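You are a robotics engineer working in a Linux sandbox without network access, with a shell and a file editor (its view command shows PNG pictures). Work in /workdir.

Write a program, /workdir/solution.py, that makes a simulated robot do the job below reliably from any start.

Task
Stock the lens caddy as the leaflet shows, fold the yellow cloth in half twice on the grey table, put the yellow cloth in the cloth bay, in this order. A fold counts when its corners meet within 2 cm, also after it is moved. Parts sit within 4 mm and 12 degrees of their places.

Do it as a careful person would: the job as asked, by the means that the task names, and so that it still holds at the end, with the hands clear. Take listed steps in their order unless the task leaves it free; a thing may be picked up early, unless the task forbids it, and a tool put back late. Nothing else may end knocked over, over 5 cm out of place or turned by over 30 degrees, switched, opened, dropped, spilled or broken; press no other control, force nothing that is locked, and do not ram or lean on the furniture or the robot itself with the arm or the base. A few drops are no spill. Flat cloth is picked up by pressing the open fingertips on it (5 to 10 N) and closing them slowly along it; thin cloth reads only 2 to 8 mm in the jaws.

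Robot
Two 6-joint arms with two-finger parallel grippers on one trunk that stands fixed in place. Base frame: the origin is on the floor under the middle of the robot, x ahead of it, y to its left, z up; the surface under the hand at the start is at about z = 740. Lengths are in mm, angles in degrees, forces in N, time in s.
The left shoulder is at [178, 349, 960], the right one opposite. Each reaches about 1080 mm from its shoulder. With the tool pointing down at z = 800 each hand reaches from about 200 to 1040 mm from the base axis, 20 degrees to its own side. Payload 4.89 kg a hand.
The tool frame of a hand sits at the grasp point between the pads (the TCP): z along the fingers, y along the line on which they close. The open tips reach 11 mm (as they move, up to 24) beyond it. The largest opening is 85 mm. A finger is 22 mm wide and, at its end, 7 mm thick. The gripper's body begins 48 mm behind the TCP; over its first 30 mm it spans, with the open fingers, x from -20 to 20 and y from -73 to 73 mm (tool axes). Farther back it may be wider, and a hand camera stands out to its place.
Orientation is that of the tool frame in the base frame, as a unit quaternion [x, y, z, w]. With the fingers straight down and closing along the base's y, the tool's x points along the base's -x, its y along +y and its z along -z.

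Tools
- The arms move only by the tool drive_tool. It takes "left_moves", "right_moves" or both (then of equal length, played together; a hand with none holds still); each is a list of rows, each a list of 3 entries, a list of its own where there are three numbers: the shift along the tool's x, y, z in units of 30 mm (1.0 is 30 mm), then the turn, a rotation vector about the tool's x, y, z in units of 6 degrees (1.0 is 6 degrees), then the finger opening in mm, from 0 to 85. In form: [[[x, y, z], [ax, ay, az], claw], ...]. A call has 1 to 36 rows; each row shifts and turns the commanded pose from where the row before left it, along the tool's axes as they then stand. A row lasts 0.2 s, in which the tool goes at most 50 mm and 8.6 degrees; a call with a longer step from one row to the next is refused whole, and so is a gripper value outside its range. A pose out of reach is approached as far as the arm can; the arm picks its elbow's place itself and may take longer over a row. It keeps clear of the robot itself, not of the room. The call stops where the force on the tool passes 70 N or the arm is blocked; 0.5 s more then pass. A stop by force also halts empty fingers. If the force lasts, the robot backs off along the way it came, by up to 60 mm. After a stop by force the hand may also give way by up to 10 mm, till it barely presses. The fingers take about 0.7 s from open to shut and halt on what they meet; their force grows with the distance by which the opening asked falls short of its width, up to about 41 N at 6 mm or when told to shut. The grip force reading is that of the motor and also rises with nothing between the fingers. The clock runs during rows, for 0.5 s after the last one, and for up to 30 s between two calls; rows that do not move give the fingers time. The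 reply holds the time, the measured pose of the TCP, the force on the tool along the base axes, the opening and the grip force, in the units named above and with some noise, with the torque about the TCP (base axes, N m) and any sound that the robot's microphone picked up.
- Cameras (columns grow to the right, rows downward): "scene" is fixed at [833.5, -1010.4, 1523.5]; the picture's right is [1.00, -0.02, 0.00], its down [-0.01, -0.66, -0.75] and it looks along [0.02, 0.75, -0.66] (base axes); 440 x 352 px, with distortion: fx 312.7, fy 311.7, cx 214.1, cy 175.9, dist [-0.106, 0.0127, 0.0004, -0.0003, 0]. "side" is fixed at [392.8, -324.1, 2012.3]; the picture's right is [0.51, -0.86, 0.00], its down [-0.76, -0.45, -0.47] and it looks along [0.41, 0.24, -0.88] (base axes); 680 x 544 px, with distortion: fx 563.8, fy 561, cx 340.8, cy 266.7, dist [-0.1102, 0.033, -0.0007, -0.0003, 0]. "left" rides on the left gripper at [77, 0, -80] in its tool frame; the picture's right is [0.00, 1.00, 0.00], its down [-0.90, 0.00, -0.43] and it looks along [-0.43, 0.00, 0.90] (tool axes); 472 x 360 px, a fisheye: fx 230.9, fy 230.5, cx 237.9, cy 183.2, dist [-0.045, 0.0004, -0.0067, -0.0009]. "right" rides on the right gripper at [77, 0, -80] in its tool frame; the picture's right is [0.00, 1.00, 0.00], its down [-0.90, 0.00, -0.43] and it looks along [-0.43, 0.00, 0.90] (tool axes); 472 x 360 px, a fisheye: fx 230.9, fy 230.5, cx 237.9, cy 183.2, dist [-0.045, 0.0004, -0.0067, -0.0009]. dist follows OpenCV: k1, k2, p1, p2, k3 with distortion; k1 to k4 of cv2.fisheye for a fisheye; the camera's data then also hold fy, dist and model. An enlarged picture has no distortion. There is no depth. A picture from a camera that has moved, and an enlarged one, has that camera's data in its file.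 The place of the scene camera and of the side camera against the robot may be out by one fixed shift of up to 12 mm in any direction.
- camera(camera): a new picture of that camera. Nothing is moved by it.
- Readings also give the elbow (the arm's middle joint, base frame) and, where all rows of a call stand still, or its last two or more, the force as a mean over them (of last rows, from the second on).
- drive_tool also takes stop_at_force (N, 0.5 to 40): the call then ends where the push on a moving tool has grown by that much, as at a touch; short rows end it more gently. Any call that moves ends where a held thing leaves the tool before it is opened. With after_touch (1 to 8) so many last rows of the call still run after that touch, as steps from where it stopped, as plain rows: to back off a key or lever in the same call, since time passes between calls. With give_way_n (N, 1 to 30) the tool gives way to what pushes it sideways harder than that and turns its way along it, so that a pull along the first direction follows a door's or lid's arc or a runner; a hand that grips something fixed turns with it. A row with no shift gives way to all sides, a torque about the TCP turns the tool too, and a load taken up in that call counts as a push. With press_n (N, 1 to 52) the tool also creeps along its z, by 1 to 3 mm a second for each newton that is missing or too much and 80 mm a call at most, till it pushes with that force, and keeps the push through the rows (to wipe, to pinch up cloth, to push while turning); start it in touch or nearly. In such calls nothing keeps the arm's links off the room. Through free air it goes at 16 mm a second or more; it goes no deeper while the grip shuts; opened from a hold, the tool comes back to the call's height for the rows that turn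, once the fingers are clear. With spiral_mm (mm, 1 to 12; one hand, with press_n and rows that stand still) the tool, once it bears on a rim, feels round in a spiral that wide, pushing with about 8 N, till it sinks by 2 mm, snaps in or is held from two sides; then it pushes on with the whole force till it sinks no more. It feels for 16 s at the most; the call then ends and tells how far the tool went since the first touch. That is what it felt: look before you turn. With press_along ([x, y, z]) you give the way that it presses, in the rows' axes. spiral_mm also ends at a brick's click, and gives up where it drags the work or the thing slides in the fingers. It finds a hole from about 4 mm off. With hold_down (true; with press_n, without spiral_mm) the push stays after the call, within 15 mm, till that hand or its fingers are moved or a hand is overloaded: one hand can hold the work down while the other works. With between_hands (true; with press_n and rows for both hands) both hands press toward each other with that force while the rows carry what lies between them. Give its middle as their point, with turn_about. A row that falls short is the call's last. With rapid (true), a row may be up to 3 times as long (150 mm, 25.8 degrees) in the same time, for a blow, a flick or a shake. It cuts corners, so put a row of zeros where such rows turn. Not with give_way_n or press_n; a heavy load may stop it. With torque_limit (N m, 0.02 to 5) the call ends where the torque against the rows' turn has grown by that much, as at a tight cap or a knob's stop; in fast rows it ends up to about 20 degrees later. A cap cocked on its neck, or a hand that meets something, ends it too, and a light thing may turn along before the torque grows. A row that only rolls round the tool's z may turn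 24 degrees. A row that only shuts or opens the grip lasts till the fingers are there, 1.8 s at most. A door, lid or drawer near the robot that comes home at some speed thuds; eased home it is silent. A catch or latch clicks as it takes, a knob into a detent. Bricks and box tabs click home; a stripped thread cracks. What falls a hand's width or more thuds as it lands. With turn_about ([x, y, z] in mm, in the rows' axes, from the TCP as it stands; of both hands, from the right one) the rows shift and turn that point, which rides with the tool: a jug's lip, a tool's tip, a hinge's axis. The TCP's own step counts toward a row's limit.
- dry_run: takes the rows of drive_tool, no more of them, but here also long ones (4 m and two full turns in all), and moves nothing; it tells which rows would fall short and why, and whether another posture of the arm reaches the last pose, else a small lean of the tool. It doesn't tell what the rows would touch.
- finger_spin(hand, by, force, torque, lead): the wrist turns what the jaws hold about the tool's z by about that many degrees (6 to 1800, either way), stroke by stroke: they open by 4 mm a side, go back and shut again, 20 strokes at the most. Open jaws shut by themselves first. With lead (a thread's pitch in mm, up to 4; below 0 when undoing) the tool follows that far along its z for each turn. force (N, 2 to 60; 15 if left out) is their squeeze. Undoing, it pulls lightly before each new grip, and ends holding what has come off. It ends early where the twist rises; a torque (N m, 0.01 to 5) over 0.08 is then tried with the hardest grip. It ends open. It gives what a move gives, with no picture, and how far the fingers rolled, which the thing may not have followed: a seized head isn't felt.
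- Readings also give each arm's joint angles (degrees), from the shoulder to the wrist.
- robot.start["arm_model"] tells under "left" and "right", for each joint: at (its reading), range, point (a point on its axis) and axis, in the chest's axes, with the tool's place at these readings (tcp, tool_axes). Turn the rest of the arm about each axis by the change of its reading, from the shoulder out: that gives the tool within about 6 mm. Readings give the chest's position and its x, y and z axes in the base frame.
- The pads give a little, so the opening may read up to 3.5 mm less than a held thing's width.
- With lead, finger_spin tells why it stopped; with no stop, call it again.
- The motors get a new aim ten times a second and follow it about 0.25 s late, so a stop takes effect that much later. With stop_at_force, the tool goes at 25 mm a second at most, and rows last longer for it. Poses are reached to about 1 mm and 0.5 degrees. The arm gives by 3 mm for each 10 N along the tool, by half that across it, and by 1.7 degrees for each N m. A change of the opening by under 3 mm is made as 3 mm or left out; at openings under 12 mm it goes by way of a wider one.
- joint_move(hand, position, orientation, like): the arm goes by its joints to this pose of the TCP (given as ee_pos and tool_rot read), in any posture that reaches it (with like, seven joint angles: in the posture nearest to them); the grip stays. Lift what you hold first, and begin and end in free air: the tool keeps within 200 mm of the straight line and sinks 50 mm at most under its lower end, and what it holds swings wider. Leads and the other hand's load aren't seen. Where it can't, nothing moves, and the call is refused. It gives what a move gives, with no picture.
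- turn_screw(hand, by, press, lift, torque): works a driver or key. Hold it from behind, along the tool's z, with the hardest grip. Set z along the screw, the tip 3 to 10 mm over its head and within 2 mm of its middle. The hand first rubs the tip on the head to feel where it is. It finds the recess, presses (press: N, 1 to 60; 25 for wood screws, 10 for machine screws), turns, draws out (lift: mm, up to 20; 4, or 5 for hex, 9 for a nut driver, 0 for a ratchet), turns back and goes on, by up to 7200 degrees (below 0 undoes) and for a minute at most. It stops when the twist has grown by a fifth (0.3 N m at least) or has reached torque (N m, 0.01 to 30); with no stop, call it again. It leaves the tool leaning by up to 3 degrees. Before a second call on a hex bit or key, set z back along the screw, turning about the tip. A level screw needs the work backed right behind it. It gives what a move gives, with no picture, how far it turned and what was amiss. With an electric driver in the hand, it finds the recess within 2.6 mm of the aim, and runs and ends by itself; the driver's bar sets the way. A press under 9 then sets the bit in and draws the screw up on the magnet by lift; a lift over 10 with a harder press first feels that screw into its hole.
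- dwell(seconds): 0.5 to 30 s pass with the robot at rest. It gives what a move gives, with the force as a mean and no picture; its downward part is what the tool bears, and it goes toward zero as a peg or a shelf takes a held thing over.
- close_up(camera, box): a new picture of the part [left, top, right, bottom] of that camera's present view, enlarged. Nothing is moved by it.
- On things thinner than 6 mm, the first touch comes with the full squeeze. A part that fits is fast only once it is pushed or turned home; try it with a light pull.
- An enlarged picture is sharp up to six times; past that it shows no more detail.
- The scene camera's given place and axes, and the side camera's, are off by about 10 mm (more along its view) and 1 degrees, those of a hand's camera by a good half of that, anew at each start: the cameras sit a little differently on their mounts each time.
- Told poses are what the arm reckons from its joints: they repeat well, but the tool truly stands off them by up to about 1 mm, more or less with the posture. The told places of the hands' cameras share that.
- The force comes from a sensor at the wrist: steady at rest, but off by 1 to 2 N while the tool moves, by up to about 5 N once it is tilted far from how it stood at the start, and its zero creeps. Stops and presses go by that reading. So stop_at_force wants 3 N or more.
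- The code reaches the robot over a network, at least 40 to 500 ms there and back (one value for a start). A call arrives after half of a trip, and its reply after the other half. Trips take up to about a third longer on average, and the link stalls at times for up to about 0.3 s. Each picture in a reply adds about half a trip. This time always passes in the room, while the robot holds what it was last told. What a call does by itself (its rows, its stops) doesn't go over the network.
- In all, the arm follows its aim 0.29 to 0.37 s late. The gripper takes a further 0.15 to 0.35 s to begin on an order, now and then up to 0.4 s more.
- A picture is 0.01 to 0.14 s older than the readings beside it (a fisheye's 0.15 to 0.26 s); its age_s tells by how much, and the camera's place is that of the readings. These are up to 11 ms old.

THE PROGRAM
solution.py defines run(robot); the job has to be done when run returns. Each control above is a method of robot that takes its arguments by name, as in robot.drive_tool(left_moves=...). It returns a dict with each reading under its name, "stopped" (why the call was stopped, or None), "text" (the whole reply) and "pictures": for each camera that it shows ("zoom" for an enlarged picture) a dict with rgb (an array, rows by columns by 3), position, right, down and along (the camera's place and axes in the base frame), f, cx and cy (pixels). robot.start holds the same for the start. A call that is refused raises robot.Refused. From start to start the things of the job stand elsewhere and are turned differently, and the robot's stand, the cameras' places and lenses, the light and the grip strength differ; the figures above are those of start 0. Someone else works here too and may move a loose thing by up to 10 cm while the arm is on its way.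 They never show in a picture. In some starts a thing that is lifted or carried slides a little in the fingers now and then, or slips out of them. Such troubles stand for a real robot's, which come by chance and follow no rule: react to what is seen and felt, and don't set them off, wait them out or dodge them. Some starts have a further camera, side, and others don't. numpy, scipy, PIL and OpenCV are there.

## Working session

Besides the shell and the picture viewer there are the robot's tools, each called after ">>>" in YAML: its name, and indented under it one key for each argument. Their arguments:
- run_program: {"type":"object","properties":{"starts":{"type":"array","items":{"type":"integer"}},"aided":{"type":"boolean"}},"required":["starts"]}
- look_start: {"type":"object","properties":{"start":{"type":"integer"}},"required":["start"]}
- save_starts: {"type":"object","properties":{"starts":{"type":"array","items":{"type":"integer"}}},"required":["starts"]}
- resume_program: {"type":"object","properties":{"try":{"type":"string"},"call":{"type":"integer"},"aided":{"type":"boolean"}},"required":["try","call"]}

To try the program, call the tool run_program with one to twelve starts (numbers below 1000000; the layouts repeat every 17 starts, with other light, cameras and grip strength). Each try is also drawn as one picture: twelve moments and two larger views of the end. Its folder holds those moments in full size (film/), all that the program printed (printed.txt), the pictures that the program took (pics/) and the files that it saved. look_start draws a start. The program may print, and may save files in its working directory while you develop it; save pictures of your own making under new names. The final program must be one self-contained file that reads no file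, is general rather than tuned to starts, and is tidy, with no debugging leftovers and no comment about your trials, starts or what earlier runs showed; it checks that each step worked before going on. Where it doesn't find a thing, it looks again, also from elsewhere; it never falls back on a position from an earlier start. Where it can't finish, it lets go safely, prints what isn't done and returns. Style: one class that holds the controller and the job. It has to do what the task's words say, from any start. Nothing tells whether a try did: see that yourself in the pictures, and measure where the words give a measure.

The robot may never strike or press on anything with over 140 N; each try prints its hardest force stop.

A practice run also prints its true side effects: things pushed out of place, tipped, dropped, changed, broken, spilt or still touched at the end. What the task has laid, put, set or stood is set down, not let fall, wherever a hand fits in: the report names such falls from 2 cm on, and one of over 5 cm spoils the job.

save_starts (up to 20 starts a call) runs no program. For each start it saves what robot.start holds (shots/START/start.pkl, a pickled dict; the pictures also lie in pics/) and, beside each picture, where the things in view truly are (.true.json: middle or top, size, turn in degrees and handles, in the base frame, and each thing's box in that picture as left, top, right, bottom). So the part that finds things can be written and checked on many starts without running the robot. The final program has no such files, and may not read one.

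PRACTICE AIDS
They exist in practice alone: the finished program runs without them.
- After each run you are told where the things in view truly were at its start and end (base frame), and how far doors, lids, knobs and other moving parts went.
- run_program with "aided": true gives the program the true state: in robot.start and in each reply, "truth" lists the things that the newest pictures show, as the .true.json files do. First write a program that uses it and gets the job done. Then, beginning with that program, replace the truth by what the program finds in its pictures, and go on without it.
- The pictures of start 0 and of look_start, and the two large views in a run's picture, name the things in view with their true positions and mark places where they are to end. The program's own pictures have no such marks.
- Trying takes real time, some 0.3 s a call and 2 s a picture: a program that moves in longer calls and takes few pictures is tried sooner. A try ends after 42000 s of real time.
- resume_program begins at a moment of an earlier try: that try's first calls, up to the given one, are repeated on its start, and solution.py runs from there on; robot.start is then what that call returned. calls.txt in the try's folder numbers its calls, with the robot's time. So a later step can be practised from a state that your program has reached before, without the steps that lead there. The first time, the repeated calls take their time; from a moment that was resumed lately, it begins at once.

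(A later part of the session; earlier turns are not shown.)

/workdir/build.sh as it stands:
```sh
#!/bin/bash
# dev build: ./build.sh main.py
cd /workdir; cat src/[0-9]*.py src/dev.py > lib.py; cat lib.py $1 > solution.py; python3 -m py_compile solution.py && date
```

```bash
cd /workdir && ls && wc -l src/*.py && cat b.sh && cat cx.py && cat e18.py
```

```text
__pycache__
at.sh
b.sh
base.py
build.sh
cal0.py
cal1.py
cal2.py
cx.py
dec.py
dec2.py
devlib.py
e0.py
e1.py
e10.py
e11.py
e12.py
e13.py
e14.py
e15.py
e16.py
e17.py
e18.py
e2.py
e3.py
e4.py
e5.py
e6.py
e7.py
e8.py
e9.py
ed.py
ex.py
ex_stock.py
lg.sh
lib.py
mock.py
mock2.py
mont.py
mounts005.pkl
pics
runs
seq.py
sh2.sh
shots
show.sh
solution.py
sq.py
src
src_old_1900
src_old_2120
src_old_2150
start0
t1.py
t10.py
t11.py
t12.py
t13.py
t2.py
t20.py
t21.py
t22.py
t23.py
t24.py
t25.py
t26.py
t27.py
t3.py
t30.py
t31.py
t32.py
t33.py
t34.py
t35.py
t36.py
t4.py
t40.py
t41.py
t42.py
t43.py
t44.py
t45.py
t46.py
t5.py
t50.py
t51.py
t6.py
t7.py
t8.py
t9.py
v.py
   139 src/00_head.py
    38 src/05_init.py
   197 src/10_motion.py
    44 src/15_room.py
   240 src/20_camera.py
    66 src/25_table.py
    92 src/30_caddy.py
    63 src/40_shapes.py
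   211 src/45_spot.py
   307 src/50_stock.py
    56 src/55_arms.py
   171 src/60_cloth_see.py
   218 src/65_cloth_hands.py
   174 src/70_spread.py
   175 src/72_edge.py
   118 src/75_fold.py
    71 src/80_job.py
   129 src/dev.py
  2509 total
#!/bin/bash
cd /workdir; cat cx.py ${1:-ex.py} > /tmp/m.py; ./build.sh /tmp/m.py

def run(robot):
    import os, re, pickle, json, glob
    r = Counted(robot)
    m = re.search(r'start(\d+)', os.getcwd()); S = int(m.group(1)) if m else -1
    resumed = 'arm_model' not in robot.start or robot.start.get('time_s', 0) > 1
    if resumed:
        now = robot.start; r.t0 = now.get('time_s', 0)
        if S < 0:
            S = FORCE_START
        r.start = pickle.load(open('/workdir/shots/%d/start.pkl' % (S % 17), 'rb'))
        seen = {}
        for f in glob.glob('/workdir/shots/%d/pics/*.true.json' % (S % 17)):
            for t in json.load(open(f))['things']: seen[t['name']] = t
        r.seen = {**seen, **r.seen}
    s = Job(r); s.S = S; s.resumed = resumed
    if resumed:
        s.now = now if 'left_ee_pos' in now else r.dwell(seconds=0.5)
        s.opening = {h: (0.0 if s.width(h) < 12 else float(min(85, round(s.width(h))))) for h in HANDS}
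    s.note('cwd', os.getcwd(), resumed, list(robot.start)[:8])
    try: main(s)
    except Job.Unfinished as e: s.note('UNFINISHED', e)
    except Exception as e:
        import traceback; s.note('CRASH', traceback.format_exc())
FORCE_START = 2
def sides(s, cloth):
    q = s.quadrangle(cloth)
    return [np.array([q[k - 1], q[k]]) for k in range(4)]
def near_side(s, cloth):
    c = min(sides(s, cloth), key=lambda c: c[:, 0].mean())
    return c[np.argsort(-c[:, 1])]
def good(s, cloth):
    c = near_side(s, cloth); q = s.tq()
    d = [np.linalg.norm(q[:, :2] - p, axis=1).min() for p in c]
    s.note('near side', c, np.array(d), np.linalg.norm(c[0] - c[1]), cloth['area'])
    return cloth['area'] > 0.7 and max(d) < 7 and abs(np.linalg.norm(c[0] - c[1]) - 250) < 9
def setup(s):
    s.dev_setup(); true = s.table[0][0]
    for h in ('left', 'right'): s.park(OTHER[h]); s.calibrate(h)
    s.table[0][0] += 5; s.find_edge(); s.note('EDGE ERR', s.table[0][0] - true)
def look(s, near, tag):
    cloth = s.find_cloth(near); s.pairs(tag); return cloth
def main(s):
    global TAB
    TAB = {8: 18., 25: 14., 42: 22., 59: 27.}.get(s.S, 18.)
    Job.dev_shots = ('all',); Job.dev_splay = 0.1
    setup(s)
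    near = np.array(s.truth('yellow cloth')['centre'])
    for _ in range(4):
        cloth = look(s, near, 'spread')
        if good(s, cloth): break
        near = s.shake_out(cloth)
    else: return
    s.save()
    near = s.offer(cloth, near_side(s, cloth), s.folding_lanes(250)); s.shot('offered', near, 380, ('scene',))
    cloth = look(s, near, 'offered'); s.save()
    near = s.fold(cloth, near_side(s, cloth))
    cloth = look(s, near, 'FOLD1'); s.misfit(cloth, [125, 250]); s.save()
    if s.folds != 1 or cloth['area'] > 0.65: return
    c = max(sides(s, cloth), key=lambda c: -abs(c[0, 1] - c[1, 1]) + 0.01 * c[0, 1]); s.open_side = -1 if c[:, 1].mean() > cloth['middle'][1] else 1
    near = s.offer(cloth, c, s.folding_lanes(125)); s.shot('offered', near, 380, ('scene',))
    cloth = look(s, near, 'offered'); s.save()
    near = s.fold(cloth, near_side(s, cloth))
    cloth = look(s, near, 'FOLD2'); s.misfit(cloth, [125, 125]); s.save()
    c = near_side(s, cloth)
    near = s.offer(cloth, c, {c[:, 1].mean(): 0})
    cloth = look(s, near, 'offered'); s.save()
    near = s.stow(cloth, near_side(s, cloth))
    cloth = look(s, near, 'STOWED'); s.in_bay(cloth)
```

```bash
cd /workdir && cat src/00_head.py src/05_init.py src/10_motion.py
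```

```text
"""Stock the lens caddy, fold the yellow cloth twice and lay it in the cloth bay.

Lengths are in mm and angles in degrees. A hand's pose is the array
[x, y, z, yaw, pitch, roll] in the base frame: at zero angles the fingers point
down, close along y and have the camera behind them; pitch leans the fingers
ahead and roll leans them to the left. A body is a pair (origin, rotation).
"""
from itertools import combinations, islice, product

import cv2
import numpy as np
from scipy import ndimage
from scipy.optimize import least_squares
from scipy.spatial.transform import Rotation

HANDS = ("left", "right")
WORKER = "left"
SIDE = {"left": 1.0, "right": -1.0}
OTHER = {"left": "right", "right": "left"}
HOME = {hand: np.array([430.0, SIDE[hand] * 480, 1080.0, 0, 0, 0]) for hand in HANDS}
UP = np.array([0.0, 0.0, 1.0])
AROUND = np.vstack([np.eye(3), -np.eye(3)])
FINGERS_DOWN = Rotation.from_quat([0, 1, 0, 0])
TABLE_Z = 740.0
TRAVEL_Z = 930.0
# A carried part's foot passes this high over the table: above the tallest part in its hole.
CARRY = 114.0
# Above this height the window's frame stands out over the table's back edge.
WINDOW_Z, WINDOW_FRAME = 1170.0, 40.0

# The hand's camera: its place and a line of sight that passes the fingers (tool frame).
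CAMERA_PLACE = np.array([77.0, 0.0, -80.0])
SIGHT = np.array([-0.17, 0.0, 0.985])
# Yaw, distance, lean and side step of the views that tell how a camera sits on its mount.
CALIBRATION_VIEWS = ((0, 310, 0, 130), (0, 310, 0, -130), (-60, 300, -20, 0), (-125, 220, 0, 0),
                     (0, 215, 0, 0), (0, 330, 25, 0), (70, 300, -15, 0), (125, 220, 0, 0))

# The arm: tool to wrist, the wrist's two offsets, and the span of the two long links.
WRIST_BACK, WRIST_ASIDE, WRIST_AHEAD, ARM_SPAN = 242.0, 134.0, 100.0, 817.0
# The wrist's first joint has to stay ahead of or above this point, as x and z from the shoulder's axis.
TRUNK_CORNER = np.array([205.0, -100.0])

# Balls (x, y, z in the tool frame, and radius) that fill a nearly shut hand and its camera.
HAND_BALLS = np.array([(0, y, z, radius) for z, aside, radius in ((8, 12, 16), (-20, 22, 22), (-55, 42, 26))
                       for y in (-aside, aside)]
                      + [(0, 0, -100, 46), (0, 0, -145, 46), (50, 0, -92, 26), (80, 0, -87, 32)], float)
ARM_GAP = 25.0
LEANS = [lean for lean in product(range(-48, 49, 8), repeat=2) if np.hypot(*lean) < 52]
# Both hands work best near this place.
WORKPLACE = np.array([450.0, 0.0, TABLE_Z])
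# At this y the hands can stand one behind the other with the least lean.
FOLDING_LANE = -125.0

# The caddy, in its own frame: x across it, y towards the cloth bay, z up from the table.
CADDY_HALF = np.array([91.0, 158.0])
CADDY_TOP, CADDY_FLOOR, FOAM_TOP = 27.5, 4.0, 22.0
FOAM_MIDDLE = np.array([0.0, -86.0, FOAM_TOP])
BAY_MIDDLE = np.array([0.0, 69.0, CADDY_FLOOR])
BAY_HALF = np.array([87.0, 85.0])

# The parts in the leaflet's order. hole: x, y and radius in the caddy's frame.
# profile: (height, radius, colour from there on) up the outline of the round part.
# hold: height of the fingertips over the part's foot, and the width that they meet.
# mark: the colour that tells the part from afar, if it has one, and the height of its middle.
PARTS = {
    "spare lens": dict(
        hole=(-55.0, -54.0, 27.0), hold=(26.0, 52.0), mark=("dusky", 32.0),
        profile=[(0, 25, "black"), (2, 26, "black"), (40.5, 26, "black"), (42, 24.5, "brown"),
                 (42, 21, "black"), (38, 21, "any")]),
    "air blower": dict(
        hole=(10.0, -54.0, 21.0), hold=(29.5, 39.0), mark=("orange", 32.0),
        profile=[(0, 17.5, "orange"), (6, 19.5, "orange"), (41.5, 19.5, "orange"), (55, 15.5, "orange"),
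                 (63.5, 6.2, "black"), (98, 2, "black")]),
    "wipes tin": dict(
        hole=(64.0, -54.0, 16.0), hold=(34.0, 31.0), mark=(None, 28.0),
        profile=[(0, 15, "steel"), (23.5, 15, "white"), (44, 15, "steel"), (44, 15.5, "steel"),
                 (54, 15.5, "steel"), (56, 14.8, "steel")]),
    "lens fluid bottle": dict(
        hole=(-64.0, -124.0, 17.0), hold=(30.0, 32.0), mark=("green", 34.0),
        profile=[(0, 16, "white"), (20.5, 16, "green"), (47, 16, "white"), (51.5, 16, "white"),
                 (58.5, 7.5, "green"), (72, 7.5, "green"), (80, 3.5, "green")]),
    "swab tube": dict(
        hole=(-15.0, -124.0, 13.0), hold=(50.0, 26.0), mark=("red", 72.0),
        profile=[(0, 12, "white"), (63.5, 12, "red"), (63.5, 13, "red"), (75, 13, "red"), (76, 12, "red")]),
    "lens brush": dict(
        hole=(27.0, -124.0, 10.0), hold=(28.0, 18.0), mark=("yellow", 22.0),
        profile=[(0, 9, "yellow"), (44, 9, "yellow"), (45, 7.5, "steel"), (57, 7.5, "brown"),
                 (68, 9.5, "brown"), (76, 7.5, "brown")]),
    "inspection torch": dict(
        hole=(68.0, -124.0, 12.0), hold=(44.0, 17.0), mark=("purple", 37.0),
        profile=[(0, 11, "purple"), (17.5, 11, "purple"), (26, 8.5, "purple"), (71, 8.5, "purple"),
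                 (74, 7, "purple")]),
}
# The parts are sought this far from the table's left edge.
PARTS_REACH = 800.0
# A part that stops less than this above its place is in its hole and has only slid in the fingers.
SUNK = 14.0
# How far the jaws shut past a part's width to hold it, and open past it to let it go.
SQUEEZE, RELEASE = 5.5, 8.0

# The cloth's side, and the opening with which the fingertips are set on it.
CLOTH, PINCH = 250.0, 32.0
# How high the hands come in over it, and how far it is drawn along the table.
HOVER, DRAG = 80.0, 45.0
# How high the fingertips hold it where it is drawn along and set down.
LOW = 12.0
# How far the cloth is made to stand out over the table's edge, and how far from its corners it is clamped.
TAB, INSET = 18.0, 14.0
# The opening with which the fingertips slide it.
STRADDLE = 80.0
# The hands' way in a fold, as distance from the table's edge, height, and swing from their lean in the clamp:
# till the cloth hangs before the table, till its end has been drawn in, and back over the fold.
FOLD_HANG = ((0, 40, 0), (20, 160, -25), (-25, 270, -35))
FOLD_DRAW = ((-30, 125, -35), (60, 115, -35), (200, 115, -30))
# From there on the distance counts from where the corners meet.
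FOLD_BACK = ((110, 115, -25), (55, 85, -12), (22, 50, 0))
FOLD_DOWN = ((8, 28, 0), (2, 10, 0))
# The hand's way over the bay's wall: distance from the bay's middle, height and swing.
OVER_WALL = ((120, 150, -30), (110, 110, -30), (50, 70, -20), (-10, 45, -10), (-35, CADDY_FLOOR + 10, 0))
# How often in all it may be handled.
MOST_STEPS = 60

# The leaflet's easel: half its width, its depth, and how far back and up its top edge lies.
EASEL_HALF, EASEL_DEPTH, EASEL_TOP = 210.0, 195.0, np.array([150.0, 0.0, 265.0])

# Hue range, least saturation and least brightness (the table's is 1) of each colour.
COLOURS = {
    "red": (-15, 12, 0.4, 0.3), "orange": (13, 33, 0.55, 0.35), "yellow": (36, 68, 0.36, 0.2),
    "green": (120, 165, 0.29, 0.25), "blue": (200, 236, 0.4, 0.15), "violet": (242, 268, 0.22, 0.05),
    "purple": (272, 320, 0.3, 0.15),
}


class Job:
    """The controller of both arms and the job that they do."""

    class Unfinished(Exception):
        """A step could not be done."""

    def __init__(self, robot):
        self.robot = robot
        self.now = robot.start
        chest = np.array(self.now["chest position"], float)
        self.shoulder = {hand: chest + self.now["arm_model"][hand]["point"][0] for hand in HANDS}
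        self.opening = {hand: 85.0 for hand in HANDS}
        self.mount = {hand: np.zeros(6) for hand in HANDS}
        self.skews = {hand: [] for hand in HANDS}
        self.grey = {hand: np.full(3, 150.0) for hand in HANDS}
        self.lens = {}
        for hand in HANDS:
            pose, picture = self.pose(hand), self.now["pictures"][hand]
            back = self.attitude(pose).inv()
            self.lens[hand] = {**picture, **{key: back.apply(picture[key]) for key in ("right", "down", "along")},
                               "position": CAMERA_PLACE}
        self.table = None
        self.caddy = None
        self.parts = {}
        self.stocked = set()
        self.held = None
        self.in_hand = None
        self.heap = np.zeros((0, 3))
        self.leaflet = None
        self.clutter = np.zeros((0, 4))
        self.free = None
        self.pinched = {}
        self.clamped = {}
        self.facing = 0.0
        self.station = None
        self.released = []
        self.missed = []
        self.last_area = 0.0
        self.steps = []
        self.folds = 0
        self.open_side = 0
        self.stowed = False
        self.chance = np.random.default_rng(0)

    # ------------------------------------------------------------------ motion

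    @staticmethod
    def attitude(pose):
        """The tool's rotation at a pose."""
        return Rotation.from_euler("ZYX", [pose[3], -pose[4], pose[5]], degrees=True) * FINGERS_DOWN

    @staticmethod
    def turn(angle):
        return Rotation.from_euler("z", angle, degrees=True)

    @staticmethod
    def heading(way):
        return np.degrees(np.arctan2(way[1], way[0]))

    @staticmethod
    def unit(way):
        return way / np.maximum(np.linalg.norm(way, axis=-1, keepdims=True), 1e-9)

    @staticmethod
    def wrap(angle, around=0.0):
        return (angle - around + 180.0) % 360.0 - 180.0 + around

    def bearing(self, hand, wrist):
        """The heading of the arm's plane when its wrist is at that point."""
        out = wrist[:2] - self.shoulder[hand][:2]
        aside = np.arcsin(min(1.0, WRIST_ASIDE / np.linalg.norm(out)))
        return self.heading(out) + SIDE[hand] * np.degrees(aside)

    def pose(self, hand):
        """The measured pose of a hand."""
        return self.pose_of(hand, self.now[hand + "_ee_pos"], Rotation.from_quat(self.now[hand + "_tool_rot"]))

    def pose_of(self, hand, place, rotation):
        yaw, pitch, roll = (rotation * FINGERS_DOWN.inv()).as_euler("ZYX", degrees=True)
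        return np.r_[place, self.wrap(yaw, self.bearing(hand, np.asarray(place, float))), -pitch, roll]

    def spare_reach(self, hand, pose):
        """How much farther the arm could stretch at this pose; below zero it can't take it."""
        along = self.attitude(pose).apply(UP)
        wrist = pose[:3] - WRIST_BACK * along
        bearing = self.bearing(hand, wrist)
        if abs(pose[3] - bearing) > 155:
            return -100.0
        aside = self.turn(bearing).apply([0.0, 1.0, 0.0])
        link = wrist - WRIST_AHEAD * self.unit(np.cross(along, aside)) - self.shoulder[hand]
        span = np.linalg.norm(link - (link @ aside) * aside)
        return min(ARM_SPAN - 10 - span, span - 195, np.max(link[::2] - TRUNK_CORNER))

    def outward(self, hand, point, yaw):
        """The pitch and roll that lean a hand at this yaw away from its shoulder by one degree."""
        return self.turn(-yaw).apply(self.unit((point - self.shoulder[hand]) * [1, 1, 0]))[:2]

    def within_reach(self, hand, pose):
        """The pose, leaning out as far as the arm needs to take it."""
        out = np.r_[0, 0, 0, 0, self.outward(hand, pose[:3], pose[3])]
        return next((pose + more * out for more in range(40) if self.spare_reach(hand, pose + more * out) > -3), pose)

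    def drive(self, rows, **options):
        """Plays rows for one or both hands; returns why they were stopped, or None."""
        for first in range(0, len(next(iter(rows.values()))), 36):
            moves = {hand + "_moves": rows[hand][first:first + 36] for hand in rows}
            self.now = self.robot.drive_tool(**moves, **options)
            if self.now["stopped"]:
                self.note("stop", self.now["stopped"][:110])
                return self.now["stopped"]
        return None

    def still(self, hand, count):
        return [[[0, 0, 0], [0, 0, 0], float(self.opening[hand])]] * count

    def move(self, ways, step=45.0, rest=0, **options):
        """Takes the hands together through their lists of poses, by step mm a row at most.

        Returns why they didn't get to the end, or None.
        """
        at = {hand: self.pose(hand) for hand in ways}
        rows = {hand: [] for hand in ways}
        for goals in zip(*ways.values()):
            legs = [self.within_reach(hand, goal) - at[hand] for hand, goal in zip(ways, goals)]
            count = max(1, *(int(np.ceil(max(np.linalg.norm(leg[:3]) / step, np.abs(leg[3:]).sum() / 8)))
                             for leg in legs))
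            for hand, leg in zip(ways, legs):
                for _ in range(count):
                    back = self.attitude(at[hand]).inv()
                    at[hand] = at[hand] + leg / count
                    swing = (back * self.attitude(at[hand])).as_rotvec(degrees=True)
                    rows[hand].append([(back.apply(leg[:3] / count) / 30).tolist(),
                                       (swing / 6).tolist(), float(self.opening[hand])])
        stopped = self.drive({hand: rows[hand] + self.still(hand, rest) for hand in ways}, **options)
        short = max(np.linalg.norm(self.pose(hand)[:3] - at[hand][:3]) for hand in ways)
        if short > 6 and not stopped: self.note("SHORT", short, *[x for hand in ways for x in (self.pose(hand), at[hand], self.spare_reach(hand, self.pose(hand)))], self.now["text"][:200])  # DEV
        return stopped or ("fell short" if short > 12 else None)

    def go(self, hand, *poses, **options):
        return self.move({hand: poses}, **options)

    def settle(self, hand, pose):
        """Takes up what a move has left between the hand and its goal."""
        for _ in range(3):
            miss = np.abs(self.pose(hand) - pose)
            if miss[:3].max() < 0.3 and miss[3:].max() < 0.3:
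                break
            self.go(hand, pose, step=10.0)

    def way_to(self, hand, pose, height):
        """Poses that lead up, across above everything on the table and round the other arm to the pose; or None."""
        here, other = self.pose(hand), self.limbs(OTHER[hand], self.pose(OTHER[hand]))

        def gaps(at):
            balls = self.limbs(hand, at)
            return np.array([self.apart(balls, other), self.apart(balls, self.clutter)])

        least = np.min([[ARM_GAP, 0], np.maximum([5, -20], gaps(pose) - 3), gaps(here) - 3], 0)
        ends = np.array([here, pose], float)
        ends[:, 2] = np.maximum(ends[:, 2], height)
        cramped = None
        for attempt in range(200):
            back = 20 * (attempt % 10)
            across = list(ends - [back, 0, 0, 0, 0, 0])
            if attempt >= 10:
                detour = np.r_[self.chance.random(3) * [-100, SIDE[hand] * 300, 150], 0, 0, 0]
                across.insert(1, across[0] + self.chance.random() * (ends[1] - ends[0]) + detour)
            way = [self.raised(here, min(70, ends[0, 2] - here[2])), *across, pose]
            reached = all(self.fits(hand, at, -8) for at in self.passed(across))
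            if reached or back == 180 and cramped is None:
                if all((gaps(at) > least).all() for at in self.passed([here, *way])):
                    if reached:
                        return way[0 if back else 1:]
                    cramped = way
        return cramped

    @staticmethod
    def passed(way):
        """Poses all along a way."""
        return np.vstack([np.linspace(first, second, 2 + int(np.abs(second - first) @ [1, 1, 1, 3, 4, 4] / 45))
                          for first, second in zip(way, way[1:])])

    def travel(self, hand, pose, height=TRAVEL_Z, **options):
        """Takes a hand to a pose over everything on the table, parking the other if that is in the way.

        Returns why it didn't get there, or None.
        """
        for _ in range(4):
            way = self.way_to(hand, pose, height)
            if way is not None:
                stopped = self.go(hand, *way, **options)
                if stopped:
                    self.go(hand, self.raised(self.pose(hand), 60))
                return stopped
            aside = self.way_to(OTHER[hand], HOME[OTHER[hand]], TRAVEL_Z)
            self.note("OTHER IN THE WAY", hand, self.pose(hand), pose, self.pose(OTHER[hand]), aside is not None)
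            if aside is None:
                self.part_arms()
            else:
                self.go(OTHER[hand], *aside)
        return "blocked"

    def part_arms(self):
        """Draws the arms away from each other in small steps, each towards its own side."""
        for _ in range(6):
            steps = []
            for _ in range(60):
                poses = {hand: self.pose(hand) + np.r_[self.chance.uniform(-35, 35), SIDE[hand] * self.chance.uniform(0, 50),
                                                       self.chance.uniform(0, 20), 0, 0, 0] for hand in HANDS}
                balls = [self.limbs(*hand) for hand in poses.items()]
                if all(self.fits(*hand, -8) for hand in poses.items()) and self.apart(np.vstack(balls), self.clutter) > 0:
                    steps.append((self.apart(*balls), poses))
            if steps:
                self.move({hand: [pose] for hand, pose in max(steps, key=lambda step: step[0])[1].items()}, step=25.0)

    def stands_at(self, hand, pose):
        return np.abs(self.pose(hand) - pose).max() < 5

    def assemble(self, poses):
        """Takes each hand to its pose, or parks it if it has none; tells whether they are there."""
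        for hand in 2 * sorted(HANDS[::-1], key=lambda hand: hand in poses):
            if not self.stands_at(hand, poses.get(hand, HOME[hand])):
                self.travel(hand, poses.get(hand, HOME[hand]))
        return all(self.stands_at(hand, pose) for hand, pose in poses.items())

    @staticmethod
    def raised(pose, by):
        return pose + np.array([0, 0, by, 0, 0, 0.0])

    def jaws(self, openings, rows=2):
        self.opening.update(openings)
        self.drive({hand: self.still(hand, rows) for hand in openings})

    def width(self, hand):
        return self.now[hand + "_gripper_width"]

    def park(self, hand):
        """Draws a hand back to its own side, out of the other's way and view."""
        if not self.stands_at(hand, HOME[hand]):
            self.travel(hand, HOME[hand])
```

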